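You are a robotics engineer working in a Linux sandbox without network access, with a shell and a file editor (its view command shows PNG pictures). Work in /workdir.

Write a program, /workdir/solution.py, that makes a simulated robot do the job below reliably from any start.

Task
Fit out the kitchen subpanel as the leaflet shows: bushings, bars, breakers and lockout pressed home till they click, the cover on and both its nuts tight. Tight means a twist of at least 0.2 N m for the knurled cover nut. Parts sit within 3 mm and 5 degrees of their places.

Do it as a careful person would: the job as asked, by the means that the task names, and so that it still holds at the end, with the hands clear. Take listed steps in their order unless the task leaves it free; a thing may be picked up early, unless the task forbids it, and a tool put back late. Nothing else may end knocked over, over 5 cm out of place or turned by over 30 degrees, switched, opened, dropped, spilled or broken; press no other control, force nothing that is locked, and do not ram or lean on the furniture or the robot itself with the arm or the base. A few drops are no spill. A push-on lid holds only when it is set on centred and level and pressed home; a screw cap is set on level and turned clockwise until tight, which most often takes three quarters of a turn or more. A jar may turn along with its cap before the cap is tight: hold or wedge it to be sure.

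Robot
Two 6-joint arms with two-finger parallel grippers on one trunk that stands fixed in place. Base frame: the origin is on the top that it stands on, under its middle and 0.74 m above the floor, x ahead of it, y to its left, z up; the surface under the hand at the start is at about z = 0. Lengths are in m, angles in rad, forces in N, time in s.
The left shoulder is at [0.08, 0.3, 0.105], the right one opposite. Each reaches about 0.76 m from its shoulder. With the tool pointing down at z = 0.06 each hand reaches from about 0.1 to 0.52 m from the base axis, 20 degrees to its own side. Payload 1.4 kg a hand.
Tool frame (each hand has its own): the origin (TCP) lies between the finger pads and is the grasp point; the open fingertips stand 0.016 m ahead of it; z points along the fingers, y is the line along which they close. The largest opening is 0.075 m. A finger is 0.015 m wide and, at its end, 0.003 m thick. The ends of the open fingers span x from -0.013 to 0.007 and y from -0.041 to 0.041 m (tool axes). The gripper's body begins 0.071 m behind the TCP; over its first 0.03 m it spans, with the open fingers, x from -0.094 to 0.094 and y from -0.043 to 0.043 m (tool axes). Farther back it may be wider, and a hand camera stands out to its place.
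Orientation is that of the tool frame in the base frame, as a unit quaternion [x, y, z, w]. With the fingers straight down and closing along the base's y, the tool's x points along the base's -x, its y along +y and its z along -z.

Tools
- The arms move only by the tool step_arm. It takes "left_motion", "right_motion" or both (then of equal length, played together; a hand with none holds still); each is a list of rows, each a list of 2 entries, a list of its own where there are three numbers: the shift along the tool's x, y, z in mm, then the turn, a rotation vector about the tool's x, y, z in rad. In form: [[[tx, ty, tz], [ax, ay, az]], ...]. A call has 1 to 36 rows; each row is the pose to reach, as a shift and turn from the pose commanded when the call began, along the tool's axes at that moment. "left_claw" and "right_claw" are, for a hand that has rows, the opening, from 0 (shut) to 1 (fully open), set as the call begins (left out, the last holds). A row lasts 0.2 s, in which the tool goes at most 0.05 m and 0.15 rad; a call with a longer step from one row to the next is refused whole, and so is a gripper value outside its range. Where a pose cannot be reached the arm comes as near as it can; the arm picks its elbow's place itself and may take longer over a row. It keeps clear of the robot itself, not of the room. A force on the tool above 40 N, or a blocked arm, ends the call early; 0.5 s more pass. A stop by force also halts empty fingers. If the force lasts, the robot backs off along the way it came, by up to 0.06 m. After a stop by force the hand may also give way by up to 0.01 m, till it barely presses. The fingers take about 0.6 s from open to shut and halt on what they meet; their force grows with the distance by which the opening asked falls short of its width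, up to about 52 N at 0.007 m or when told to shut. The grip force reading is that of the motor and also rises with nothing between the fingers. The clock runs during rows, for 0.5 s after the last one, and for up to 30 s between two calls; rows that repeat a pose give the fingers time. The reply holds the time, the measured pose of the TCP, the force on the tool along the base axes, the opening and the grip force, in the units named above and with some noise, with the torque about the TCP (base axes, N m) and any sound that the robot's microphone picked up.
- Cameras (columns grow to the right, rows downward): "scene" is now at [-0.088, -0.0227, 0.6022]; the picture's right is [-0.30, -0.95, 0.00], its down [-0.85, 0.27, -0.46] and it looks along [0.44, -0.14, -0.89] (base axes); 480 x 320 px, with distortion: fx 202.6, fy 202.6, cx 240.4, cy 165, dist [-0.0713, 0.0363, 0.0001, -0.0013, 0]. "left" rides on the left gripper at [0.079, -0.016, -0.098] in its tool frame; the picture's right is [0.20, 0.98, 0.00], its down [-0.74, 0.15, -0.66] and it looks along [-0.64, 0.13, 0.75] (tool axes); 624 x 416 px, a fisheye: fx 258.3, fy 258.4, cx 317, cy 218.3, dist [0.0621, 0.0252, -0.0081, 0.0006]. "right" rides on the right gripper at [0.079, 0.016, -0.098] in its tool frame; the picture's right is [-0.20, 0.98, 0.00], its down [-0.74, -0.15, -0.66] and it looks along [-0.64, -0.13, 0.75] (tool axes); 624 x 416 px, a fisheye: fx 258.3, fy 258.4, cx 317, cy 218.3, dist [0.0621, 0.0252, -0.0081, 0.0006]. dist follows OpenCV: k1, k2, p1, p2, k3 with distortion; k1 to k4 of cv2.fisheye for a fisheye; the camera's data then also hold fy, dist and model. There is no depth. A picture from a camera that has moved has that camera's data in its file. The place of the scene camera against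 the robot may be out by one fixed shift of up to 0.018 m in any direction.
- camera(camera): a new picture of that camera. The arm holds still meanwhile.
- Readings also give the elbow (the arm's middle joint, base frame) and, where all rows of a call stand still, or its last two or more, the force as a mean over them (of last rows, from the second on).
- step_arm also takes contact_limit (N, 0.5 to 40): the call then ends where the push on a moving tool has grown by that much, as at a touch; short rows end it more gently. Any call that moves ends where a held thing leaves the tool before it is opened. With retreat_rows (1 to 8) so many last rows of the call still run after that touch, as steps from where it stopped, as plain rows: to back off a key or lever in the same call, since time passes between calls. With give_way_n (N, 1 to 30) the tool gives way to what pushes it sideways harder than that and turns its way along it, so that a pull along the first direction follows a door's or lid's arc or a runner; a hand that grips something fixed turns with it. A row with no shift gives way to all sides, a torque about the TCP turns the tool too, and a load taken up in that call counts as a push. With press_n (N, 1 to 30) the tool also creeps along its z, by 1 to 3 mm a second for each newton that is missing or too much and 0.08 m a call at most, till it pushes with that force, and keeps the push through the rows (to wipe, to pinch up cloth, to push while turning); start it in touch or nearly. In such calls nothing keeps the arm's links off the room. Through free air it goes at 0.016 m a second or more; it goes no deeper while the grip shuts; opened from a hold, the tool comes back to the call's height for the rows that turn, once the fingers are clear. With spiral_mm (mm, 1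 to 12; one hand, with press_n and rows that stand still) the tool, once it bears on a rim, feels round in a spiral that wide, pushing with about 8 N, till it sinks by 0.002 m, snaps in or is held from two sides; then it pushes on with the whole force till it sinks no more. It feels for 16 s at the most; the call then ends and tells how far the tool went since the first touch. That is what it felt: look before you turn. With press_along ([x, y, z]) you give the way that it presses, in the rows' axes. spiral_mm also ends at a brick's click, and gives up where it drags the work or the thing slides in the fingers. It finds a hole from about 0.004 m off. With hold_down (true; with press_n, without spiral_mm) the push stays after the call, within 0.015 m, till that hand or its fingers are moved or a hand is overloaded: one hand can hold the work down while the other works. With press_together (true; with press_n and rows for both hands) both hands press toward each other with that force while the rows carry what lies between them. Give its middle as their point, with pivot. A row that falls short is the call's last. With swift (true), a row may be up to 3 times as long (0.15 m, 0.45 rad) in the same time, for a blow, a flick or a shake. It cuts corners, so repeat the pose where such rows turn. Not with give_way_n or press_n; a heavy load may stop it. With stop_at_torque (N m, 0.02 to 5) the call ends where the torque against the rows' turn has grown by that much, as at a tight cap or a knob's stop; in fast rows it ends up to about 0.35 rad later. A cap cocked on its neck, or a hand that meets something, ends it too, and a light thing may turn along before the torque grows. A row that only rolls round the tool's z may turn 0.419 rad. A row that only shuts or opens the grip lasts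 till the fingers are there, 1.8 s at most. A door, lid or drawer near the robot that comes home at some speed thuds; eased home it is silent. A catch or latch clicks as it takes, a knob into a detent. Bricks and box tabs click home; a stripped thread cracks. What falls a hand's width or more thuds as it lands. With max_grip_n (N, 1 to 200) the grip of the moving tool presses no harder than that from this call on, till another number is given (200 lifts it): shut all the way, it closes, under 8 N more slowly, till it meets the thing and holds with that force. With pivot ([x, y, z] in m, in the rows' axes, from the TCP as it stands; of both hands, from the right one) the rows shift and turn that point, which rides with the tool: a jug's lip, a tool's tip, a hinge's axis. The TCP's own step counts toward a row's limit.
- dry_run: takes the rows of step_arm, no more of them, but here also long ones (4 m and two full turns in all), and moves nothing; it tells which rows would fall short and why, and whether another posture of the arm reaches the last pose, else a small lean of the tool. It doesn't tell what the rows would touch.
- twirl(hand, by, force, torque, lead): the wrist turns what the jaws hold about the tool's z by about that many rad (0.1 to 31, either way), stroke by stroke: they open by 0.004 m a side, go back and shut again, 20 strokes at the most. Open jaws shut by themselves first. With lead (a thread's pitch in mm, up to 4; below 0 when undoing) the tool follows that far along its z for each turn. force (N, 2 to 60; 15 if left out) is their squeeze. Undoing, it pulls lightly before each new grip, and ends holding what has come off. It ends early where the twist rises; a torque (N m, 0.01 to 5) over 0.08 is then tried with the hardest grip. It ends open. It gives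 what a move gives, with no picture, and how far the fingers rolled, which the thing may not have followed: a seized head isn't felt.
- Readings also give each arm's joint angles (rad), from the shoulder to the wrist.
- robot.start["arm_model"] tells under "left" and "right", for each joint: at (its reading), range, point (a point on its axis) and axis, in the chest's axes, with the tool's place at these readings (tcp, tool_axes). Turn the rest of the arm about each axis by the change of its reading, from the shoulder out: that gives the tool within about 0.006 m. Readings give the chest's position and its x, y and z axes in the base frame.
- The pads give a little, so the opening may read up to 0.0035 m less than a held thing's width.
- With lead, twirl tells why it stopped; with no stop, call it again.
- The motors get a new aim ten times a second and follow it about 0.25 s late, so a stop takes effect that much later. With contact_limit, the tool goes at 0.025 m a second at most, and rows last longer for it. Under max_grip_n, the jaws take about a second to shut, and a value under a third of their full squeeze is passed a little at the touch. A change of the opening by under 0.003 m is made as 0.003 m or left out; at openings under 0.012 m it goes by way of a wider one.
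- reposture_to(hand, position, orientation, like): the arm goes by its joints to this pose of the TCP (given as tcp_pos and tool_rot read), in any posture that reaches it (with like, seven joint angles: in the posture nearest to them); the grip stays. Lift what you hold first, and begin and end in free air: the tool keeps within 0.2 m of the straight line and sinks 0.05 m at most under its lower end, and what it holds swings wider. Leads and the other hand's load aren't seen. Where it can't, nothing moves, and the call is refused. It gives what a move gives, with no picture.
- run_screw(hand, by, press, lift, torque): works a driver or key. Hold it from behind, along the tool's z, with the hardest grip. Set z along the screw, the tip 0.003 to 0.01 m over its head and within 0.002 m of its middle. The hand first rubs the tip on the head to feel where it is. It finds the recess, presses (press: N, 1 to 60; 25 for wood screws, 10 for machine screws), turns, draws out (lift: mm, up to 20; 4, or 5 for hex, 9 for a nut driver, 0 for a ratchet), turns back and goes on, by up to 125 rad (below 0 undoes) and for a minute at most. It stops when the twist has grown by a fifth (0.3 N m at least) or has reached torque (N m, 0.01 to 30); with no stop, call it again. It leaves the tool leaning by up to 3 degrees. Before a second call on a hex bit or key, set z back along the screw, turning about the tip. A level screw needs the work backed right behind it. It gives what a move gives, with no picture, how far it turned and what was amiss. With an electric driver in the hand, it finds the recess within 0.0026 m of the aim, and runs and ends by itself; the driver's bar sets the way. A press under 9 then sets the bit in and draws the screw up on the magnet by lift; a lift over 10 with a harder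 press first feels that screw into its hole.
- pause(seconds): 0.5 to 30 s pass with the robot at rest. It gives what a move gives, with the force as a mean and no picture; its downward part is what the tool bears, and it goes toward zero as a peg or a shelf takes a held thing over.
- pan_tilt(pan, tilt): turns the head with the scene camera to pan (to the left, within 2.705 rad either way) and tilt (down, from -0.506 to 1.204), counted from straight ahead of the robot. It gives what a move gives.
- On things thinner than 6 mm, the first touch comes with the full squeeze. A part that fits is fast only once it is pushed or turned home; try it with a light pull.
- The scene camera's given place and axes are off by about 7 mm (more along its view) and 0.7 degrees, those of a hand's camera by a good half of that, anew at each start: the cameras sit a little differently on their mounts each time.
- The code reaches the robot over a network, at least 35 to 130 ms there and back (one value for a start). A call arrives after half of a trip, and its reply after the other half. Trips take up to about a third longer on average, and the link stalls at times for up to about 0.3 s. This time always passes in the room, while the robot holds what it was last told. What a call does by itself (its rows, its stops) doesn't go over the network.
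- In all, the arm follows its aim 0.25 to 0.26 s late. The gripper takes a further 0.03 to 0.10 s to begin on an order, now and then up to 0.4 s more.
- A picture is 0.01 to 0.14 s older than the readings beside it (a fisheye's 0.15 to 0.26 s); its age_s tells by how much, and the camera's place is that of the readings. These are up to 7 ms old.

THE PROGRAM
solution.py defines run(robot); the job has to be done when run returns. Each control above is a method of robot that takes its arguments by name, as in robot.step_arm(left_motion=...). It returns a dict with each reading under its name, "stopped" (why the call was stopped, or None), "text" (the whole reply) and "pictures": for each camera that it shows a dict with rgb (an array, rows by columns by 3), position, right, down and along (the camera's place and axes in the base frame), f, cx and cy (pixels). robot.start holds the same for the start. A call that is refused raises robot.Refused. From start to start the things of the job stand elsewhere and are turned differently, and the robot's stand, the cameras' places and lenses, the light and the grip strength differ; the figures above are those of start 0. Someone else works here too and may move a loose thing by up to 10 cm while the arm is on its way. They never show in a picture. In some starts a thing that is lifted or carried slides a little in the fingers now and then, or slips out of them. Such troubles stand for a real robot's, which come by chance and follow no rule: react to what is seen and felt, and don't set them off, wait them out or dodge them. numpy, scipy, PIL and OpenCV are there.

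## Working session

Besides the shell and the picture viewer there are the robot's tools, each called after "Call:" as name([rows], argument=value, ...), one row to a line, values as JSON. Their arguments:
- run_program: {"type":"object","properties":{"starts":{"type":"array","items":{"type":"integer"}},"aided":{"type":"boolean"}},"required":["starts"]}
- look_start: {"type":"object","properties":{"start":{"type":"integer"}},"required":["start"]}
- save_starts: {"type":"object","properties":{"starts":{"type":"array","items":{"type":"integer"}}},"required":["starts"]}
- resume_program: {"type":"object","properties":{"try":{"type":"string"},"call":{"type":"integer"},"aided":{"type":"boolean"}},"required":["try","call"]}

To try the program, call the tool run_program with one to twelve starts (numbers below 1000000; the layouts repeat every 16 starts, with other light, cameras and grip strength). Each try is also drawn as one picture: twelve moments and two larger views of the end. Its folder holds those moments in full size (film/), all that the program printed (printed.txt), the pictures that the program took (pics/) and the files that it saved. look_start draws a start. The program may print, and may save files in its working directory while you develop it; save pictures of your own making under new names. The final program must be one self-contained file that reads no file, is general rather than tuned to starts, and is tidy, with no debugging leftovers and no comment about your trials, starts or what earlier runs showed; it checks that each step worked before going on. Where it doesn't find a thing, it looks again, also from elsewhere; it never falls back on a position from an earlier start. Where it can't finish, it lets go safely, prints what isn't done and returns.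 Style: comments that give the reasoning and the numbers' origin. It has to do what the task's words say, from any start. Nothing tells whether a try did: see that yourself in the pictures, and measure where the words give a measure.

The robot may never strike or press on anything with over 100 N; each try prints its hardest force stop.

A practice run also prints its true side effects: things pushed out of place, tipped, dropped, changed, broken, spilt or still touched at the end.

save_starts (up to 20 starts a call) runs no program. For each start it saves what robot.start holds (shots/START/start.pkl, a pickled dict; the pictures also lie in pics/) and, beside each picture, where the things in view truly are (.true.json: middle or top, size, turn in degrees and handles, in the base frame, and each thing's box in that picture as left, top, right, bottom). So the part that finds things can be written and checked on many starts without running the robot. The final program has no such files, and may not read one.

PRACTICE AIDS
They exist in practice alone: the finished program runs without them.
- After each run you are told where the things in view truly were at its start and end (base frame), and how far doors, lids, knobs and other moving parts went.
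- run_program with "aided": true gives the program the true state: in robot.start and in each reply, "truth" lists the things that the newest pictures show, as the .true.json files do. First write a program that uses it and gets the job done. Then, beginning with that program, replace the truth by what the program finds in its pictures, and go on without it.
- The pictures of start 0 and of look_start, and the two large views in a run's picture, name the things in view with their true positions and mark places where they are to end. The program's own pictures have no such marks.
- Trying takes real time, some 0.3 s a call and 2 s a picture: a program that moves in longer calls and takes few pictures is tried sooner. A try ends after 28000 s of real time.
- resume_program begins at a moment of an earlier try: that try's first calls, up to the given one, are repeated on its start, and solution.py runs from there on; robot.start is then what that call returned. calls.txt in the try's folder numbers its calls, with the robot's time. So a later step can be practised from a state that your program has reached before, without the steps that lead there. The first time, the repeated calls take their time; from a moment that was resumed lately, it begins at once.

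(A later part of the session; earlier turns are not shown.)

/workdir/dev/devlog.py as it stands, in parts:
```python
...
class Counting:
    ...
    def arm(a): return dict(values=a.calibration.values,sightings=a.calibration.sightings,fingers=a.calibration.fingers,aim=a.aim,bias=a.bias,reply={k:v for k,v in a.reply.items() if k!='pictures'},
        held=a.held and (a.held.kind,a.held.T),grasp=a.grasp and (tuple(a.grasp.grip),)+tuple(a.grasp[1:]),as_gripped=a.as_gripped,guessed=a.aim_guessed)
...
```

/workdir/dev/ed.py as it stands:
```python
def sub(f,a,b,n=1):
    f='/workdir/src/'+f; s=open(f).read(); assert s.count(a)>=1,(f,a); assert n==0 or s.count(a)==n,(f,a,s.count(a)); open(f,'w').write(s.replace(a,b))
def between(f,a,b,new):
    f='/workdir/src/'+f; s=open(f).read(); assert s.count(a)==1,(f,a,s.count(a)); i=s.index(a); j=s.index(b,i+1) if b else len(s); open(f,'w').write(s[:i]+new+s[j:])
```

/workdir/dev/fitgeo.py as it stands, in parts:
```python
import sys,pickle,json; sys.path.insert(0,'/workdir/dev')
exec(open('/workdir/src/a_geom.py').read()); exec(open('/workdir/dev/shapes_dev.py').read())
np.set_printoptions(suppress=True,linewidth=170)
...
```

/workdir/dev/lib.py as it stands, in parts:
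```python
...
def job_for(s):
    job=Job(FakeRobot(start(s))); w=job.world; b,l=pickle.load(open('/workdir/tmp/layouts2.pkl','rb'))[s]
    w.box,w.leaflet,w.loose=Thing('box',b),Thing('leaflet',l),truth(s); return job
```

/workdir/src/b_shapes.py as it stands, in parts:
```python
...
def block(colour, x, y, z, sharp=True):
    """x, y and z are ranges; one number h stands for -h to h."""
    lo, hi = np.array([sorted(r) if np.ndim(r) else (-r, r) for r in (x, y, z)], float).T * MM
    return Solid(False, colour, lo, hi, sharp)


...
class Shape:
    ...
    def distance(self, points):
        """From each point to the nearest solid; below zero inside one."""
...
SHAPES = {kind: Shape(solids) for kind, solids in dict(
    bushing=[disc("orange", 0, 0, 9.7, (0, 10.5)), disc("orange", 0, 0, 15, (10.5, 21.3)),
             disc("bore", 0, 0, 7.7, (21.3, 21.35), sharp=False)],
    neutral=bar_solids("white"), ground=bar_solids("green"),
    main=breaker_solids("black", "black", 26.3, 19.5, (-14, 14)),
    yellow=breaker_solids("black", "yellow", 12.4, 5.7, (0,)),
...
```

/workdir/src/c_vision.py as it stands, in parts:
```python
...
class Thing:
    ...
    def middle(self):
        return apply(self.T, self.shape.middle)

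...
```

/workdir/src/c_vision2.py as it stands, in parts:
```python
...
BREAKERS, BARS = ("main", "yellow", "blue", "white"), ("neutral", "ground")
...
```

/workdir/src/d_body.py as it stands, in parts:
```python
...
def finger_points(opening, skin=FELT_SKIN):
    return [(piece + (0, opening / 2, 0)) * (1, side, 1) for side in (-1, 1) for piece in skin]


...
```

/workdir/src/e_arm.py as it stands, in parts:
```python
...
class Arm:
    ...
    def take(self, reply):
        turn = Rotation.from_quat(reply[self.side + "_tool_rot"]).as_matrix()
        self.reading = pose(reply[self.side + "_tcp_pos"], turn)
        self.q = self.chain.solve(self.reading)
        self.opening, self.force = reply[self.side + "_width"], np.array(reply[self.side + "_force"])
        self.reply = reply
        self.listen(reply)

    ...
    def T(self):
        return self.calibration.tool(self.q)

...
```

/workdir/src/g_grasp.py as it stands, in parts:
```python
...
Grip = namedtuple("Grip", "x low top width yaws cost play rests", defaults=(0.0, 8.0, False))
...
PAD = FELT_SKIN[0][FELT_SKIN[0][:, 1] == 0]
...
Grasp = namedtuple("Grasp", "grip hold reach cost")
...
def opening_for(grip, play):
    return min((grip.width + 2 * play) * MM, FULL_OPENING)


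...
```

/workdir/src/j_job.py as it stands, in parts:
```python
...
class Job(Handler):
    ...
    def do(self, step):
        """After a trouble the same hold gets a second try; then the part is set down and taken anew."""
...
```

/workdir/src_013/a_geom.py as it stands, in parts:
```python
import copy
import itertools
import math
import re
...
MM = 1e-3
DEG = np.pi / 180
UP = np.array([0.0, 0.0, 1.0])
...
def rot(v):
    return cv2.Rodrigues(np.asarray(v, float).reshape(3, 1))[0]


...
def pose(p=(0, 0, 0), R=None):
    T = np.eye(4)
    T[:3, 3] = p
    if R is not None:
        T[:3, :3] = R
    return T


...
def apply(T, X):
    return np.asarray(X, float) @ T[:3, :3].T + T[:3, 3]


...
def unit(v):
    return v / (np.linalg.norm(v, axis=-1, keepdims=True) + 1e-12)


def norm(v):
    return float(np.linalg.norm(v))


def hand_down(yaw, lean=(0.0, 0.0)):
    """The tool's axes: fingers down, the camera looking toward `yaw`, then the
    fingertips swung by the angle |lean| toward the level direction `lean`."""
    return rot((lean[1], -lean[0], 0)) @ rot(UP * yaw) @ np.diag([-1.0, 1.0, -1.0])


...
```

Call:
resume_program(try="019_start36", call=469)

```text
start 36: the program ran to its end; ended at 793 s after 50 calls; force stops 0; side effects: none; picture: runs/021_start36/film.png
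truly, at the start (base frame, m): subpanel cover middle [0.322, 0.167, 0.015], turned -79.0 degrees; cable bushing middle [0.264, -0.354, 0.011], turned -123.0 degrees; cable bushing middle [0.198, -0.455, 0.011], turned -104.0 degrees; cable bushing middle [0.138, -0.484, 0.011], turned -109.0 degrees; cable bushing middle [0.115, -0.579, 0.011], turned -109.0 degrees; white neutral bar middle [0.568, -0.056, 0.011], turned -92.0 degrees; green ground bar middle [0.55, 0.124, 0.011], turned -116.0 degrees; wide main breaker middle [0.429, -0.431, 0.034], turned -101.0 degrees; yellow topped breaker middle [0.323, -0.54, 0.034], turned -94.0 degrees; blue topped breaker middle [0.32, -0.414, 0.034], turned -83.0 degrees; white topped breaker middle [0.427, -0.581, 0.034], turned -110.0 degrees; yellow topped breaker middle [0.426, -0.517, 0.034], turned -101.0 degrees; yellow topped breaker middle [0.327, -0.596, 0.034], turned -86.0 degrees; blue topped breaker middle [0.314, -0.484, 0.034], turned -69.0 degrees; knurled cover nut middle [0.6, 0.038, 0.007], turned -62.0 degrees; knurled cover nut middle [0.675, 0.028, 0.007], turned -54.0 degrees
truly, at the end (base frame, m): subpanel cover middle [0.322, 0.167, 0.015], turned -79.0 degrees; cable bushing middle [0.262, -0.29, 0.018], turned 28.0 degrees; cable bushing middle [0.262, -0.23, 0.018], turned -73.0 degrees; cable bushing middle [0.262, -0.11, 0.018], turned -62.0 degrees; cable bushing middle [0.262, -0.17, 0.018], turned -52.0 degrees; white neutral bar middle [0.3, -0.148, 0.031], turned -90.0 degrees; green ground bar middle [0.3, -0.252, 0.031], turned 90.0 degrees; wide main breaker middle [0.375, -0.116, 0.054], turned -90.0 degrees; yellow topped breaker middle [0.375, -0.242, 0.054], turned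 -89.0 degrees; blue topped breaker middle [0.375, -0.186, 0.054], turned -91.0 degrees; white topped breaker middle [0.375, -0.214, 0.054], turned -90.0 degrees; yellow topped breaker middle [0.375, -0.158, 0.054], turned -90.0 degrees; yellow topped breaker middle [0.375, -0.27, 0.054], turned -90.0 degrees; blue topped breaker middle [0.375, -0.298, 0.054], turned -90.0 degrees; knurled cover nut middle [0.6, 0.038, 0.007], turned -62.0 degrees; knurled cover nut middle [0.675, 0.028, 0.007], turned -54.0 degrees
```

```bash
cd /workdir; cut -c1-160 runs/021_start36/dev.txt | head -12
```

```text
[740s p1 m1]   pick right blue 34 [ 0.5 -0.9  0.7  0.   0.  -0.1] z -1.2 cost 0.31 lean 0.0 0.0 play 3.5 -9
[749s p1 m9]   note right stopped in row 2 (right hand): the force on the tool changed by as much as was asked; the commanded pose now lies on the row's line, a
[749s p1 m9]   at grasp [ 0.2 -0.2  1.1] [1.9 0.1 1.9]
[751s p1 m10]   gripped 11.3 11.4 [ 0.2 -0.2  1.4] [-2.8  1.6 -0.5]
[751s p2 m10]     hold 0.68 156 [ 0.3  0.   0.7  0.3 -0.1  0.6]
[757s p3 m12]     held 774 0.86 [0.1 1.3 1.9] 0.87 [0.1 1.3 1.7] 11.3
[757s p3 m12]     SLID 1.9 [0.1 1.3 1.9]
[757s p3 m12]     box 0.71 1244 [-0.6 -0.1 -0.6 -0.2 -0.1  0.2]
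[757s p3 m12]   align blue 62 [-1.  -0.4 -0.6 -0.3  1.3  0.1]
[762s p4 m17]     held 772 0.67 [0.1 1.2 1.8] 0.67 [0.2 1.  2.1] 11.3
[762s p4 m17]     SLID 1.9 [0.1 1.2 1.8]
[762s p4 m17]     box 0.71 1116 [-0.1  0.3 -0.1  0.  -0.3  0.1]
```

```bash
cd /workdir && cp -r src src_019 && cat dev/lib.py && cat dev/t36.py | head -40 && cat dev/t9.py
```

```text
import os,sys,pickle,json,glob,time
os.environ['OMP_NUM_THREADS']='1'; os.environ['OPENBLAS_NUM_THREADS']='1'
for _f in sorted(glob.glob('/workdir/src/*.py')): exec(compile(open(_f).read(),_f,'exec'))
np.set_printoptions(suppress=True,linewidth=190,precision=3)
TW=np.array([1000]*3+[1/DEG]*3)
NAME={'subpanel cover':'cover','cable bushing':'bushing','white neutral bar':'neutral','green ground bar':'ground','wide main breaker':'main','yellow topped breaker':'yellow','blue topped breaker':'blue','white topped breaker':'white','knurled cover nut':'nut'}
def start(s): return pickle.load(open(f'/workdir/shots/{s}/start.pkl','rb'))
def truth(s):
    th={}
    for c in ('scene','left','right'):
        for t in json.load(open(f'/workdir/shots/{s%16}/pics/000_{c}.true.json'))['things']:
            if t['name'] in NAME: th[(NAME[t['name']],tuple(t['centre']))]=t['yaw']+90
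    return [Thing(k[0],flat(k[1][0],k[1][1],v*DEG)) for k,v in th.items()]
def draw(view,things,sc=2,gamma=0.75,pts=()):
    im=cv2.resize(view.rgb[...,::-1],None,fx=sc,fy=sc,interpolation=cv2.INTER_CUBIC); im=np.clip((np.maximum(im,0)/255.)**gamma*270,0,255).astype(np.uint8)
    for t in things:
        P=view.outline(t,[o for o in things if o is not t])[0]
        for u in view.pixel(apply(t.T,P)): cv2.circle(im,tuple(((u+0.5)*sc-0.5).round().astype(int)),1 if sc>3 else 0,(255,0,255),-1)
    for u in pts: cv2.circle(im,tuple(((u+0.5)*sc-0.5).round().astype(int)),1 if sc>3 else 0,(0,255,255),-1)
    return np.ascontiguousarray(im[::-1,::-1] if view.lens.fisheye else im)
def tile(ims,cols,out='/workdir/tmp/a.png',names=None):
    ims=[np.ascontiguousarray(i) for i in ims]
    for i,n in zip(ims,names or []): cv2.putText(i,str(n),(4,14),0,0.5,(0,255,255),1)
    h=max(i.shape[0] for i in ims); w=max(i.shape[1] for i in ims)
    ims=[cv2.copyMakeBorder(i,0,h-i.shape[0],0,w-i.shape[1],0) for i in ims]
    while len(ims)%cols: ims.append(np.zeros_like(ims[0]))
    cv2.imwrite(out,np.vstack([np.hstack(ims[i:i+cols]) for i in range(0,len(ims),cols)]))
class FakeRobot:
    def __init__(self,st): self.start=st
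def dev_picture(*a): pass
def dev_print(*a): print(*a)
def dev_tag(*a): pass
def dev_checkpoint(*a): pass
def dev_move(*a): pass
def load(run):
    d=glob.glob(f'/workdir/runs/{run}')[0]
    return pickle.load(open(d+'/log.pkl','rb')),pickle.load(open(d+'/mov.pkl','rb')),pickle.load(open(d+'/start.pkl','rb'))
def view_from(arms,e,cal=None):
    a=arms[e['side']]; a.q=e['q']; a.opening=e['w']; a.calibration.values=e['cal'] if cal is None else cal
    return a.view_of(e['pic'])
def labelled():
    for e in pickle.load(open('/workdir/tmp/set.pkl','rb')):
        v=View(e['pic'],e['place']); v.free=e['free']
        loose=[]
        for k,T,sh in e['loose']:
            t=Thing(k,T); t.sh=sh; loose.append(t)
        yield e,v,[Thing(k,T) for k,T in e['fixed']],loose
def dev_candidate(*a): pass
def world_of(run,i):
    """the World at picture i: fitted steps are read from dev.txt"""
    import re
    log,mov,st=load(run); arms={k:Arm(FakeRobot(st),k) for k in ('left','right')}; return log,arms,fitted_at(run)
def fitted_at(run):
    import re
    out=[]; k=None
    for l in open(glob.glob(f'/workdir/runs/{run}')[0]+'/dev.txt'):
        if '=====' in l: k=int(l.split('=====')[1].split()[0])
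        if 'DONE' in l: out.append((int(re.search(r' p(\d+)',l).group(1)),k))
    return out
def box_at(log,arms,fitted,i):
    w=World(list(arms.values())); w.box=Thing('box',log[min(i,len(log)-1)]['things'][0][1])
    for p,k in fitted:
        if p<=i: w.add_to_box(STEPS[k])
    return w
def residual_picture(v,t,others,sc=3,gamma=0.6,reach=3):
    im=draw(v,[],sc,gamma)[::-1,::-1].copy(); P,N,step,w=v.outline(t,others); uv=v.pixel(apply(t.T,P)); off,cl=v.find_edges(uv,N,step,reach)
    for u,n,o,c in zip(uv,N,off,cl):
        p=tuple(((u+0.5)*sc-0.5).round().astype(int)); good=c>0.25 and abs(o)<0.9
        cv2.circle(im,p,1 if sc<5 else 2,(0,255,0) if good else (255,0,255) if c>0.25 else (0,0,255),-1)
        if c>0.25 and not good: cv2.line(im,p,tuple(((u+o*n+0.5)*sc-0.5).round().astype(int)),(255,255,0),1)
    return im[::-1,::-1].copy()
_BOXES={}
def box_shape(fitted):
    key=tuple(fitted)
    if key not in _BOXES:
        w=World([]); w.box=Thing('box',np.eye(4))
        for k in fitted: w.add_to_box(STEPS[k])
        _BOXES[key]=w.box.shape
    return _BOXES[key]
def set2():
    for e in pickle.load(open('/workdir/tmp/set2.pkl','rb')):
        v=View(e['pic'],e['place']); v.free=e['free']
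        yield e,v,Thing('box',e['box'],box_shape(e['fitted'])),[Thing(*t) for t in e['things']],[Thing(*t) for t in e['held']]
def dev_trouble(t): print('TROUBLE',t)
def job_for(s):
    job=Job(FakeRobot(start(s))); w=job.world; b,l=pickle.load(open('/workdir/tmp/layouts2.pkl','rb'))[s]
    w.box,w.leaflet,w.loose=Thing('box',b),Thing('leaflet',l),truth(s); return job
from lib import *
def job_at(run,pi,mi):
    log,mov,st=load(run); job=Job(FakeRobot(st)); fitted=fitted_at(run); e=log[pi]; w=job.world
    w.box=Thing('box',e['things'][0][1]); w.leaflet=Thing('leaflet',e['things'][1][1])
    for p,k in fitted:
        if p<=pi: w.add_to_box(STEPS[k])
    w.loose=[Thing(k,T) for k,T in e['things'][5:]]
    m=mov[mi]; arm=job.right if m['side']=='right' else job.left; arm.take({**m['rep'],'text':''}); arm.aim=m['aim']; arm.calibration.values=e['cal']
    arm.held=e['held'] and Thing(*e['held']); return job,arm
if __name__=='__main__':
    job,arm=job_at('013_start5',93,392); w=job.world
    print([ (t.kind,t.T[:2,3].round(2).tolist()) for t in job.obstacles(arm)])
    hand=arm.hand(held=arm.held); sp=arm.spheres(arm.q,hand); print('q',arm.q,'low',lowest(sp),[(t.kind,round(clearance(sp,[t]),3)) for t in job.obstacles(arm) if clearance(sp,[t])<0.03],arm.chain.own_room(arm.q,hand))
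    goal=above(arm,w.box.T@STEPS[13].seat@inv(arm.held.T),0.034,arm.held.T[:3,3]); print(goal,room(arm,goal,hand,job.obstacles(arm)))
    for h in (0.09,0.115,0.15):
        up=lifted(arm,arm.q,hand,h); dn=lifted(arm,goal,hand,h)
        for name,a,b in (('rise',arm.q,up),('mid',up,dn),('down',dn,goal)):
            print(h,name,[(min((round(clearance(arm.spheres(q,hand),[t])*1000),t.kind[:4]) for t in job.obstacles(arm)),round(arm.chain.slack(q),2)) for q in np.linspace(a,b,5)])
    print(route(arm,goal,job.obstacles(arm),hand))
    job,arm=job_at('013_start14',120,420); hand=arm.hand(held=arm.held); sp=arm.spheres(arm.q,hand); print('q',arm.q,arm.chain.slack(arm.q),'low',lowest(sp),[(t.kind,round(clearance(sp,[t]),3)) for t in job.obstacles(arm) if clearance(sp,[t])<0.03])
exec(open('/workdir/dev/lib.py').read())
for s in [int(a) for a in sys.argv[1:]] or range(16):
    job=job_for(s); w=job.world; out=[]; t0=time.time()
    for stp in STEPS[:-1]:
        then=job.cost_of_fitting(stp)
        ways = [(job.right, then), (job.right, ferrying), (job.left, ferrying)]
        parts=w.of_kind(stp.kind)
        if not parts: out.append('?'+stp.kind); w.add_to_box(stp); continue
        plans = [(grasp.cost, part, k, grasp) for part in parts for k,(arm, after) in enumerate(ways) if (grasp := best_grasp(arm, part, job.obstacles(arm, part), after))]
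        if plans:
            c,part,k,g=min(plans,key=lambda p:p[0])
            out.append(f"{stp.kind[:3]}{['',':R',':L'][k]}{GRIPS[stp.kind].index(g.grip) or ''}:{np.arccos(-g.hold[2,2]):.1f}/{norm(twist_to(g.hold,g.reach)[3:]):.1f}".replace(':0.0/0.0','').replace('0.','.'))
        else:
            part=parts[0]; t1=time.time(); r=[(a.side,job.plan_rake(a,part)) for a in job.arms]
            out.append(f"[{stp.kind} {part.T[:2,3]} r={min(norm((part.T[:3,3]-a.chain.base)) for a in job.arms):.3f} rake {[(s_,p[2],round(np.arccos(-p[0][2,2]),1),p[3][:2]) for s_,p in r if p]} {time.time()-t1:.0f}s]")
        w.loose.remove(part); w.add_to_box(stp)
    print(s,' '.join(out),round(time.time()-t0),flush=True)
```

```bash
cd /workdir && cat > src/g_tipped.py <<'E'


# ----------------------------------------------------------------------------
# A part that has slipped out may have fallen over.  It is then pinched with the hand
# leaning one way, and set down with the hand leaning the other.
# ----------------------------------------------------------------------------

def pinch_faces(axis, x, y, z):
    """Two faces of a block that lie square to an axis: the axis, their distance, and points midway between them."""
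    solid = block(None, x, y, z)
    size = solid.hi - solid.lo
    spans = [[0] if k == axis or size[k] < 12 * MM else np.array([0, -1, 1]) * (size[k] / 2 - 5 * MM) for k in range(3)]
    return np.eye(3)[axis], size[axis] / MM, (solid.lo + solid.hi) / 2 + np.array(list(itertools.product(*spans)))


def breaker_faces(half, handle):
    return [pinch_faces(0, 23, half, (43, 56)), pinch_faces(0, (-14.1, -5.8), handle, (58, 67)),
            pinch_faces(1, 23, half, (40, 56)), pinch_faces(1, 37, half, (10, 40)), pinch_faces(2, (-4, 23), half, (0, 56))]


# A round part lies with its x up, so its y is the diameter to take.
FACES = dict(bushing=[pinch_faces(1, 1, 15, (11, 23)), pinch_faces(1, 1, 9.7, (0, 8))],
             nut=[pinch_faces(1, 1, 12.5, (0, 15)), pinch_faces(2, 10, 5, (0, 13.7))],
             lockout=[pinch_faces(axis, 8, 23.4, (0, 20)) for axis in range(3)],
             main=breaker_faces(26.3, 19.5), cover=[pinch_faces(0, (-19.7, -6.5), 5, (12, 30))],
             **dict.fromkeys(BARS, [pinch_faces(2, 7, 38, (0, 21.6)), pinch_faces(0, 7, 38, (0, 11))]),
             **dict.fromkeys(("yellow", "blue", "white"), breaker_faces(12.4, 5.7)))
# How far a part may still be tilted (rad) when it is let go: under half of what would tip it back.
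SETTLES = dict(dict.fromkeys(SHAPES, 0.18), nut=0.54, bushing=0.27, lockout=0.27)

# A part's pose over the origin as it is let go, the one that it then falls into, and what that leaves to do.
Release = namedtuple("Release", "cost T rest")


def releases(kind):
    for up, turns in RESTS[kind]:
        rest = laid(kind, turn_onto(up, UP))
        yield Release(2 * turns, rest, rest)
        for tilt, axis in itertools.product(np.arange(0.09, SETTLES[kind] + 0.01, 0.09), np.vstack([np.eye(3)[:2], -np.eye(3)[:2]])):
            yield Release(2 * turns + 1.5 * tilt, laid(kind, rot(tilt * axis) @ rest[:3, :3]), rest)
    # A bar on its side can only be pinched from top to foot, as it is longer than the fingers open.  It is
    # stood on one end, leaning like a ladder, and let down on its foot.
    for tilt in (0.7, 0.85, 1.0, -0.7, -0.85, -1.0) * (kind in BARS):
        yield Release(abs(tilt), laid(kind, rot((tilt, 0, 0))), np.eye(4))


RELEASES = {kind: sorted(releases(kind), key=lambda release: release.cost) for kind in RESTS}


def clears_bench(hand, T):
    """Whether a hand at T is off the bench: its fingertips by 1.5 mm, and what is less sure by 6 mm."""
    return (apply(T, hand[:, :3])[:, 2] - hand[:, 3] > np.where(hand[:, 2] > 0, 1.5 * MM, 6 * MM)).all()


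def releases_for(arm, kind, hold, grip):
    """The ways to set down a part that is held like that, the best first."""
    hand = arm.hand(opening_for(grip, 6))
    return (release for release in RELEASES[kind] if clears_bench(hand, release.T @ hold))


@functools.lru_cache(None)
def pinches(arm, kind, up):
    """The grasps of a part that lies with this direction of its own pointing up, the cheapest first."""
    lying, found = laid(kind, turn_onto(up, UP)), []
    height = apply(lying, SHAPES[kind].points)[:, 2].max()
    for (axis, width, points), sign in itertools.product(FACES[kind], (1, -1)):
        if abs(axis @ lying[2, :3]) > 0.7:
            continue
        grip, down = Grip(0, 0, height / MM, width, (), 0, 6.0), unit(axis * (axis @ lying[2, :3]) - lying[2, :3])
        hand, fingers = arm.hand(opening_for(grip, grip.play)), np.vstack(finger_points(opening_for(grip, 1)))
        for lean, point in itertools.product(np.arange(-8, 7) * 0.1, points):
            R = np.c_[np.cross(sign * axis, down), sign * axis, down] @ rot((0, lean, 0))
            hold = pose(point - R @ (1 * MM, 0, 11 * MM), R)
            if not clears_bench(hand, lying @ hold):
                continue
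            sweep = np.vstack([apply(hold, fingers) + h * lying[2, :3] for h in (0, 0.012, 0.03)])
            release = next(releases_for(arm, kind, hold, grip), None)
            if release and SHAPES[kind].distance(sweep).min() > 0.5 * MM:
                # A thin handle holds less well, and so does a pinch far from the part's middle.
                cost = release.cost + 0.6 * abs(lean) + 0.3 * np.arccos(np.clip(-(release.T @ hold)[2, 2], -1, 1)) \
                    + 0.3 * (width < 10) + 4 * norm(point - SHAPES[kind].middle)
                low = apply(lying @ hold, PAD)[:, 2].min()
                found.append(Grasp(grip._replace(low=low / MM), hold, hold, cost))
    return sorted(found, key=lambda grasp: grasp.cost)
E
cat >> src/b_shapes.py <<'E'

# The ways in which a part can lie: the direction of its own that then points up, and how many times it has
# to be turned over from there.  A bushing on its side may also rest on its spigot, tilted by 27 degrees.
RESTS = dict(bushing=[((1, 0, 0), 1), ((0.89, 0, 0.45), 1), ((0, 0, -1), 2)], nut=[((1, 0, 0), 1)], cover=[],
             lockout=[((1, 0, 0), 1), ((0, 1, 0), 1), ((0, 0, -1), 2)],
             **dict.fromkeys(("neutral", "ground"), [((1, 0, 0), 1), ((0, 0, -1), 2)]),
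             **dict.fromkeys(("main", "yellow", "blue", "white"), [(up, 1) for up in ((0, 1, 0), (0, -1, 0), (1, 0, 0), (-1, 0, 0))]))
RESTS = {kind: [((0, 0, 1), 0)] + rests for kind, rests in RESTS.items()}


def laid(kind, R):
    """The pose of a part that is turned like that and touches the bench, with its middle over the origin."""
    return pose(-(R @ SHAPES[kind].middle) * (1, 1, 0) - UP * (SHAPES[kind].points @ R[2]).min(), R)
E
cd dev; python - <<'E'
from ed import *
sub('a_geom.py','import itertools\n','import functools\nimport itertools\n')
sub('a_geom.py','''def hand_down(''','''def turn_onto(a, b):
    """The least turn that takes the direction a to b."""
    axis = np.cross(a, b)
    return rot(math.atan2(norm(axis), np.dot(a, b)) * unit(axis + (0, 1e-7, 0)))


def hand_down(''')
E
cat > t50.py <<'E'
from lib import *
job=job_for(1); arm=job.right
for kind in ('yellow','main','bushing','nut','lockout','neutral'):
    ups=[u for u,_ in RESTS[kind][1:]]+([(0,np.sin(a),np.cos(a)) for a in (0.5,0.8,1.1)] if kind=='yellow' else [])
    for up in ups:
        t=time.time(); G=pinches(arm,kind,tuple(up)); lying=laid(kind,turn_onto(up,UP))
        print(kind,np.round(up,2),len(G),f'{time.time()-t:.1f}s')
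        seen=set()
        for g in G:
            r=next(releases_for(arm,kind,g.hold,g.grip)); T=lying@g.hold; U=r.T@g.hold
            key=(g.grip.width,round(r.cost/2),np.sign(T[2,0].round(2)))
            if key in seen or r.cost>=2*dict(RESTS[kind]).get(up,1): continue
            seen.add(key)
            print('    cost %.2f w %.1f low %.1f pad at'%(g.cost,g.grip.width,g.grip.low),(apply(g.hold,(MM,0,11*MM))*1000).round(),'pick lean %.0f (x up %.2f) place lean %.0f side %.0f'%(np.arccos(-T[2,2])/DEG,T[2,0],np.arccos(-U[2,2])/DEG,np.arcsin(U[2,1])/DEG),'release %.2f up'%r.cost,r.T[2,:3].round(2))
E
python t50.py
```

```text
yellow [0 1 0] 181 0.5s
    cost 0.69 w 46.0 low 3.9 pad at [ 0.  0. 50.] pick lean 29 (x up 0.48) place lean 61 side 0 release 0.00 up [0. 0. 1.]
    cost 0.72 w 46.0 low 3.6 pad at [ 0.  0. 51.] pick lean 34 (x up -0.56) place lean 56 side 0 release 0.00 up [0. 0. 1.]
yellow [ 0 -1  0] 181 0.5s
    cost 0.69 w 46.0 low 3.9 pad at [ 0.  0. 50.] pick lean 29 (x up 0.48) place lean 61 side 0 release 0.00 up [0. 0. 1.]
    cost 0.72 w 46.0 low 3.6 pad at [ 0.  0. 51.] pick lean 34 (x up -0.56) place lean 56 side 0 release 0.00 up [0. 0. 1.]
yellow [1 0 0] 652 1.0s
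    cost 0.66 w 24.8 low 29.2 pad at [ 0.  0. 35.] pick lean 34 (x up 0.56) place lean 56 side 0 release 0.00 up [0. 0. 1.]
    cost 0.72 w 24.8 low 29.0 pad at [ 0.  0. 35.] pick lean 46 (x up -0.72) place lean 44 side 0 release 0.00 up [0. 0. 1.]
yellow [-1  0  0] 450 1.0s
    cost 0.66 w 24.8 low 29.2 pad at [ 0.  0. 35.] pick lean 34 (x up 0.56) place lean 56 side 0 release 0.00 up [0. 0. 1.]
    cost 0.72 w 24.8 low 29.0 pad at [ 0.  0. 35.] pick lean 46 (x up -0.72) place lean 44 side 0 release 0.00 up [0. 0. 1.]
yellow [0.   0.48 0.88] 179 1.0s
    cost 0.21 w 46.0 low 42.9 pad at [ 0.  0. 50.] pick lean 0 (x up -0.00) place lean 29 side 0 release 0.00 up [0. 0. 1.]
    cost 0.24 w 46.0 low 42.3 pad at [ 0.  0. 50.] pick lean 6 (x up 0.10) place lean 23 side 0 release 0.00 up [0. 0. 1.]
    cost 0.24 w 46.0 low 42.3 pad at [ 0.  0. 50.] pick lean 6 (x up -0.10) place lean 23 side 0 release 0.00 up [0. 0. 1.]
yellow [0.   0.72 0.7 ] 159 0.5s
    cost 0.31 w 46.0 low 37.9 pad at [ 0.  0. 51.] pick lean 0 (x up 0.00) place lean 46 side 0 release 0.00 up [0. 0. 1.]
    cost 0.34 w 46.0 low 37.4 pad at [ 0.  0. 51.] pick lean 6 (x up 0.10) place lean 40 side 0 release 0.00 up [0. 0. 1.]
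    cost 0.34 w 46.0 low 37.4 pad at [ 0.  0. 51.] pick lean 6 (x up -0.10) place lean 40 side 0 release 0.00 up [0. 0. 1.]
yellow [0.   0.89 0.45] 134 0.5s
    cost 0.39 w 46.0 low 27.0 pad at [ 0.  0. 50.] pick lean 0 (x up 0.00) place lean 63 side 0 release 0.00 up [0. 0. 1.]
    cost 0.42 w 46.0 low 26.5 pad at [ 0.  0. 50.] pick lean 6 (x up 0.10) place lean 57 side 0 release 0.00 up [0. 0. 1.]
    cost 0.46 w 46.0 low 26.6 pad at [ 0.  0. 51.] pick lean 11 (x up -0.20) place lean 52 side 0 release 0.00 up [0. 0. 1.]
main [0 1 0] 165 0.7s
    cost 0.69 w 46.0 low 17.8 pad at [ 0.  0. 50.] pick lean 29 (x up 0.48) place lean 61 side 0 release 0.00 up [0. 0. 1.]
    cost 0.75 w 46.0 low 17.5 pad at [ 0.  0. 51.] pick lean 40 (x up -0.64) place lean 50 side 0 release 0.00 up [0. 0. 1.]
main [ 0 -1  0] 165 0.7s
    cost 0.69 w 46.0 low 17.8 pad at [ 0.  0. 50.] pick lean 29 (x up 0.48) place lean 61 side 0 release 0.00 up [0. 0. 1.]
    cost 0.75 w 46.0 low 17.5 pad at [ 0.  0. 51.] pick lean 40 (x up -0.64) place lean 50 side 0 release 0.00 up [0. 0. 1.]
main [1 0 0] 656 1.1s
    cost 0.66 w 52.6 low 29.2 pad at [ 0.  0. 35.] pick lean 34 (x up 0.56) place lean 56 side 0 release 0.00 up [0. 0. 1.]
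    cost 0.72 w 52.6 low 29.0 pad at [ 0.  0. 35.] pick lean 46 (x up -0.72) place lean 44 side 0 release 0.00 up [0. 0. 1.]
main [-1  0  0] 450 1.2s
    cost 0.66 w 52.6 low 29.2 pad at [ 0.  0. 35.] pick lean 34 (x up 0.56) place lean 56 side 0 release 0.00 up [0. 0. 1.]
    cost 0.72 w 52.6 low 29.0 pad at [ 0.  0. 35.] pick lean 46 (x up -0.72) place lean 44 side 0 release 0.00 up [0. 0. 1.]
bushing [1 0 0] 90 0.1s
    cost 0.78 w 30.0 low 6.4 pad at [ 0.  0. 17.] pick lean 34 (x up 0.56) place lean 50 side 0 release 0.14 up [0.09 0.   1.  ]
    cost 0.85 w 30.0 low 6.2 pad at [ 0.  0. 18.] pick lean 46 (x up -0.72) place lean 39 side 0 release 0.14 up [0.09 0.   1.  ]
bushing [0.89 0.   0.45] 90 0.1s
    cost 0.44 w 30.0 low 7.9 pad at [ 0.  0. 16.] pick lean 17 (x up 0.30) place lean 46 side 0 release 0.00 up [0. 0. 1.]
    cost 0.50 w 30.0 low 7.3 pad at [ 0.  0. 16.] pick lean 29 (x up -0.48) place lean 35 side 0 release 0.00 up [0. 0. 1.]
    cost 0.68 w 30.0 low 9.4 pad at [ 0.  0. 16.] pick lean 0 (x up 0.00) place lean 48 side 0 release 0.41 up [0.27 0.   0.96]
bushing [ 0  0 -1] 0 0.1s
nut [1 0 0] 150 0.2s
    cost 0.88 w 25.0 low 3.9 pad at [ 0.  0. 10.] pick lean 34 (x up 0.56) place lean 45 side 0 release 0.27 up [0.18 0.   0.98]
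    cost 0.94 w 25.0 low 3.7 pad at [ 0.  0. 10.] pick lean 46 (x up -0.72) place lean 34 side 0 release 0.27 up [0.18 0.   0.98]
lockout [1 0 0] 186 0.1s
    cost 0.88 w 46.8 low 2.4 pad at [ 3.  0. 10.] pick lean 34 (x up 0.56) place lean 45 side 0 release 0.27 up [0.18 0.   0.98]
    cost 0.94 w 46.8 low 2.2 pad at [ 3.  0. 10.] pick lean 46 (x up -0.72) place lean 34 side 0 release 0.27 up [0.18 0.   0.98]
lockout [0 1 0] 360 0.2s
    cost 0.84 w 16.0 low 33.2 pad at [ 0. 18. 15.] pick lean 34 (x up 0.56) place lean 50 side 0 release 0.14 up [0.   0.09 1.  ]
    cost 0.90 w 16.0 low 33.0 pad at [ 0. 18. 15.] pick lean 46 (x up -0.72) place lean 39 side 0 release 0.14 up [0.   0.09 1.  ]
lockout [ 0  0 -1] 300 0.3s
    cost 2.73 w 16.0 low 6.4 pad at [ 0. 18.  5.] pick lean 34 (x up 0.56) place lean 56 side -0 release 2.00 up [-0.  1.  0.]
    cost 2.76 w 16.0 low 6.2 pad at [ 0. 18.  5.] pick lean 40 (x up -0.64) place lean 50 side 0 release 2.00 up [-0.  1.  0.]
    cost 2.89 w 46.8 low 6.4 pad at [0. 0. 5.] pick lean 34 (x up 0.56) place lean 45 side 0 release 2.27 up [ 0.98  0.   -0.18]
    cost 2.95 w 46.8 low 6.2 pad at [0. 0. 5.] pick lean 46 (x up -0.72) place lean 34 side 0 release 2.27 up [ 0.98  0.   -0.18]
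neutral [1 0 0] 18 0.0s
neutral [ 0  0 -1] 90 0.1s
```

```bash
cd /workdir/dev; python - <<'E'
from ed import *
between('g_tipped.py','def pinch_faces','# How far a part may','''def pinch_faces(axis, x, y, z):
    """Two faces of a block that lie square to an axis: the axis, their distance, and points midway between them."""
    solid = block(None, x, y, z)
    size = solid.hi - solid.lo
    spans = [[0] if k == axis else np.linspace(-1, 1, 3 if size[k] < 30 * MM else 5) * (size[k] / 2 - 2.5 * MM) for k in range(3)]
    return np.eye(3)[axis], size[axis] / MM, np.unique((solid.lo + solid.hi) / 2 + list(itertools.product(*spans)), axis=0)


def breaker_faces(half):
    return [pinch_faces(0, 23, half, (46, 56)), pinch_faces(1, 32, half, (20, 56)), pinch_faces(2, (-4, 23), half, (0, 56))]


# A round part lies with its x up, so its y is the diameter to take.
FACES = dict(bushing=[pinch_faces(1, 2.5, 15, (10.5, 21.3)), pinch_faces(1, 2.5, 9.7, (-2, 8))],
             nut=[pinch_faces(1, 2.5, 12.5, (0, 13.7)), pinch_faces(2, 10, 2.5, (0, 13.7))],
             lockout=[pinch_faces(axis, 8, 23.4, (0, 20)) for axis in range(3)],
             main=breaker_faces(26.3), cover=[pinch_faces(0, (-19.7, -6.5), 2.5, (12, 30))],
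             **dict.fromkeys(BARS, [pinch_faces(2, 7, 36, (0, 21.6)), pinch_faces(0, 7, 36, (0, 12.3))]),
             **dict.fromkeys(("yellow", "blue", "white"), breaker_faces(12.4)))
PAD_FACE = np.array([(x, 0, z) for x in np.arange(-20, 7, 2) for z in np.arange(-5, 15, 2) if x > z - 20]) * MM
''')
between('g_tipped.py','            sweep =','    return sorted(found','''            sweep = np.vstack([apply(hold, fingers) + h * lying[2, :3] for h in (0, 0.012, 0.03)])
            bearing = min((SHAPES[kind].distance(apply(hold, PAD_FACE + (0, side * width * MM / 2, 0))) < 0.5 * MM).sum() for side in (-1, 1))
            release = bearing >= 9 and SHAPES[kind].distance(sweep).min() > 0.5 * MM and next(releases_for(arm, kind, hold, grip), None)
            if release:
                cost = release.cost + 0.6 * abs(lean) + 0.3 * np.arccos(np.clip(-(release.T @ hold)[2, 2], -1, 1)) \\
                    + 4 / bearing + 4 * norm(point - SHAPES[kind].middle)
                low = apply(lying @ hold, PAD)[:, 2].min()
                found.append(Grasp(grip._replace(low=low / MM), hold, hold, cost))
''')
E
python t50.py
```

```text
yellow [0 1 0] 204 0.4s
    cost 0.80 w 46.0 low 3.6 pad at [ 0.  0. 51.] pick lean 34 (x up -0.56) place lean 56 side 0 release 0.00 up [0. 0. 1.]
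    cost 0.80 w 46.0 low 3.9 pad at [ 0.  0. 51.] pick lean 29 (x up 0.48) place lean 61 side 0 release 0.00 up [0. 0. 1.]
yellow [ 0 -1  0] 204 0.4s
    cost 0.80 w 46.0 low 3.6 pad at [ 0.  0. 51.] pick lean 34 (x up -0.56) place lean 56 side 0 release 0.00 up [0. 0. 1.]
    cost 0.80 w 46.0 low 3.9 pad at [ 0.  0. 51.] pick lean 29 (x up 0.48) place lean 61 side 0 release 0.00 up [0. 0. 1.]
yellow [1 0 0] 761 1.1s
    cost 0.70 w 24.8 low 29.2 pad at [ 0.  0. 30.] pick lean 34 (x up 0.56) place lean 56 side 0 release 0.00 up [0. 0. 1.]
    cost 0.76 w 24.8 low 29.0 pad at [ 0.  0. 30.] pick lean 46 (x up -0.72) place lean 44 side 0 release 0.00 up [0. 0. 1.]
yellow [-1  0  0] 571 1.0s
    cost 0.70 w 24.8 low 29.2 pad at [ 0.  0. 30.] pick lean 34 (x up 0.56) place lean 56 side 0 release 0.00 up [0. 0. 1.]
    cost 0.76 w 24.8 low 29.0 pad at [ 0.  0. 30.] pick lean 46 (x up -0.72) place lean 44 side 0 release 0.00 up [0. 0. 1.]
yellow [0.   0.48 0.88] 258 1.0s
    cost 0.25 w 24.8 low 47.2 pad at [ 0.  0. 53.] pick lean 29 (x up -0.00) place lean 0 side 0 release 0.00 up [0. 0. 1.]
    cost 0.30 w 46.0 low 39.5 pad at [  0. -10.  51.] pick lean 0 (x up 0.00) place lean 29 side 0 release 0.00 up [0. 0. 1.]
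    cost 0.32 w 24.8 low 46.7 pad at [ 0.  0. 54.] pick lean 29 (x up 0.09) place lean 6 side 0 release 0.00 up [0. 0. 1.]
    cost 0.34 w 46.0 low 38.9 pad at [  0. -10.  51.] pick lean 6 (x up -0.10) place lean 23 side 0 release 0.00 up [0. 0. 1.]
    cost 0.34 w 24.8 low 46.7 pad at [ 0.  0. 54.] pick lean 29 (x up -0.09) place lean 6 side 0 release 0.00 up [0. 0. 1.]
    cost 0.36 w 46.0 low 41.0 pad at [ 0.  0. 48.] pick lean 11 (x up 0.20) place lean 17 side 0 release 0.00 up [0. 0. 1.]
yellow [0.   0.72 0.7 ] 199 0.4s
    cost 0.37 w 46.0 low 30.8 pad at [  0. -10.  51.] pick lean 0 (x up -0.00) place lean 46 side 0 release 0.00 up [0. 0. 1.]
    cost 0.41 w 46.0 low 30.3 pad at [  0. -10.  51.] pick lean 6 (x up -0.10) place lean 40 side 0 release 0.00 up [0. 0. 1.]
    cost 0.46 w 46.0 low 30.3 pad at [  0. -10.  51.] pick lean 6 (x up 0.10) place lean 52 side 0 release 0.00 up [0. 0. 1.]
yellow [0.   0.89 0.45] 188 0.4s
    cost 0.48 w 46.0 low 17.7 pad at [  0. -10.  48.] pick lean 0 (x up 0.00) place lean 63 side 0 release 0.00 up [0. 0. 1.]
    cost 0.50 w 46.0 low 19.4 pad at [  0. -10.  54.] pick lean 6 (x up -0.10) place lean 57 side 0 release 0.00 up [0. 0. 1.]
    cost 0.54 w 46.0 low 27.1 pad at [ 0.  0. 51.] pick lean 6 (x up 0.10) place lean 57 side 0 release 0.00 up [0. 0. 1.]
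main [0 1 0] 319 1.1s
    cost 0.78 w 46.0 low 17.5 pad at [ 0.  0. 54.] pick lean 34 (x up -0.56) place lean 56 side 0 release 0.00 up [0. 0. 1.]
    cost 0.79 w 46.0 low 17.8 pad at [ 0.  0. 51.] pick lean 29 (x up 0.48) place lean 61 side 0 release 0.00 up [0. 0. 1.]
main [ 0 -1  0] 319 1.1s
    cost 0.78 w 46.0 low 17.5 pad at [ 0.  0. 54.] pick lean 34 (x up -0.56) place lean 56 side 0 release 0.00 up [0. 0. 1.]
    cost 0.79 w 46.0 low 17.8 pad at [ 0.  0. 51.] pick lean 29 (x up 0.48) place lean 61 side 0 release 0.00 up [0. 0. 1.]
main [1 0 0] 881 1.7s
    cost 0.70 w 52.6 low 29.2 pad at [ 0.  0. 30.] pick lean 34 (x up 0.56) place lean 56 side 0 release 0.00 up [0. 0. 1.]
    cost 0.76 w 52.6 low 29.0 pad at [ 0.  0. 30.] pick lean 46 (x up -0.72) place lean 44 side 0 release 0.00 up [0. 0. 1.]
main [-1  0  0] 571 1.6s
    cost 0.70 w 52.6 low 29.2 pad at [ 0.  0. 30.] pick lean 34 (x up 0.56) place lean 56 side 0 release 0.00 up [0. 0. 1.]
    cost 0.76 w 52.6 low 29.0 pad at [ 0.  0. 30.] pick lean 46 (x up -0.72) place lean 44 side 0 release 0.00 up [0. 0. 1.]
bushing [1 0 0] 104 0.2s
    cost 1.06 w 30.0 low 6.4 pad at [ 0.  0. 13.] pick lean 34 (x up 0.56) place lean 45 side 0 release 0.27 up [0.18 0.   0.98]
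    cost 1.12 w 30.0 low 6.2 pad at [ 0.  0. 19.] pick lean 46 (x up -0.72) place lean 39 side 0 release 0.14 up [0.09 0.   1.  ]
bushing [0.89 0.   0.45] 90 0.2s
    cost 0.60 w 30.0 low 6.6 pad at [ 0.  0. 13.] pick lean 17 (x up 0.30) place lean 46 side 0 release 0.00 up [0. 0. 1.]
    cost 0.68 w 30.0 low 5.9 pad at [ 0.  0. 13.] pick lean 29 (x up -0.48) place lean 35 side 0 release 0.00 up [0. 0. 1.]
    cost 0.86 w 30.0 low 8.0 pad at [ 0.  0. 13.] pick lean 0 (x up 0.00) place lean 48 side 0 release 0.41 up [0.27 0.   0.96]
bushing [ 0  0 -1] 4 0.1s
nut [1 0 0] 150 0.2s
    cost 1.19 w 25.0 low 3.9 pad at [ 0.  0. 11.] pick lean 34 (x up 0.56) place lean 45 side 0 release 0.27 up [0.18 0.   0.98]
    cost 1.25 w 25.0 low 3.7 pad at [ 0.  0. 11.] pick lean 46 (x up -0.72) place lean 34 side 0 release 0.27 up [0.18 0.   0.98]
lockout [1 0 0] 246 0.2s
    cost 1.02 w 46.8 low 4.9 pad at [ 6.  0. 10.] pick lean 34 (x up 0.56) place lean 45 side 0 release 0.27 up [0.18 0.   0.98]
    cost 1.14 w 46.8 low 4.7 pad at [ 6.  0. 10.] pick lean 46 (x up -0.72) place lean 34 side 0 release 0.27 up [0.18 0.   0.98]
lockout [0 1 0] 720 0.5s
    cost 0.91 w 16.0 low 14.6 pad at [ 0.  0. 18.] pick lean 46 (x up -0.72) place lean 39 side 0 release 0.14 up [0.   0.09 1.  ]
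    cost 0.93 w 16.0 low 14.8 pad at [ 0.  0. 10.] pick lean 34 (x up 0.56) place lean 45 side 0 release 0.27 up [0.   0.18 0.98]
lockout [ 0  0 -1] 400 0.4s
    cost 2.82 w 16.0 low 8.9 pad at [ 0. 10.  3.] pick lean 34 (x up 0.56) place lean 56 side -0 release 2.00 up [-0.  1.  0.]
    cost 2.95 w 16.0 low 8.7 pad at [ 0. 10.  3.] pick lean 46 (x up -0.72) place lean 44 side 0 release 2.00 up [-0.  1.  0.]
    cost 3.03 w 46.8 low 1.5 pad at [ 0.  0. 10.] pick lean 29 (x up 0.48) place lean 46 side 0 release 2.41 up [ 0.96  0.   -0.27]
    cost 3.16 w 46.8 low 8.7 pad at [0. 0. 3.] pick lean 46 (x up -0.72) place lean 34 side 0 release 2.27 up [ 0.98  0.   -0.18]
neutral [1 0 0] 150 0.2s
    cost 1.53 w 21.6 low 2.9 pad at [ 5.  0. 11.] pick lean 34 (x up 0.56) place lean 69 side 50 release 0.70 up [0.   0.64 0.76]
    cost 2.09 w 21.6 low 2.7 pad at [  5. -17.  11.] pick lean 46 (x up -0.72) place lean 53 side 33 release 1.00 up [ 0.   -0.84  0.54]
neutral [ 0  0 -1] 450 0.5s
```

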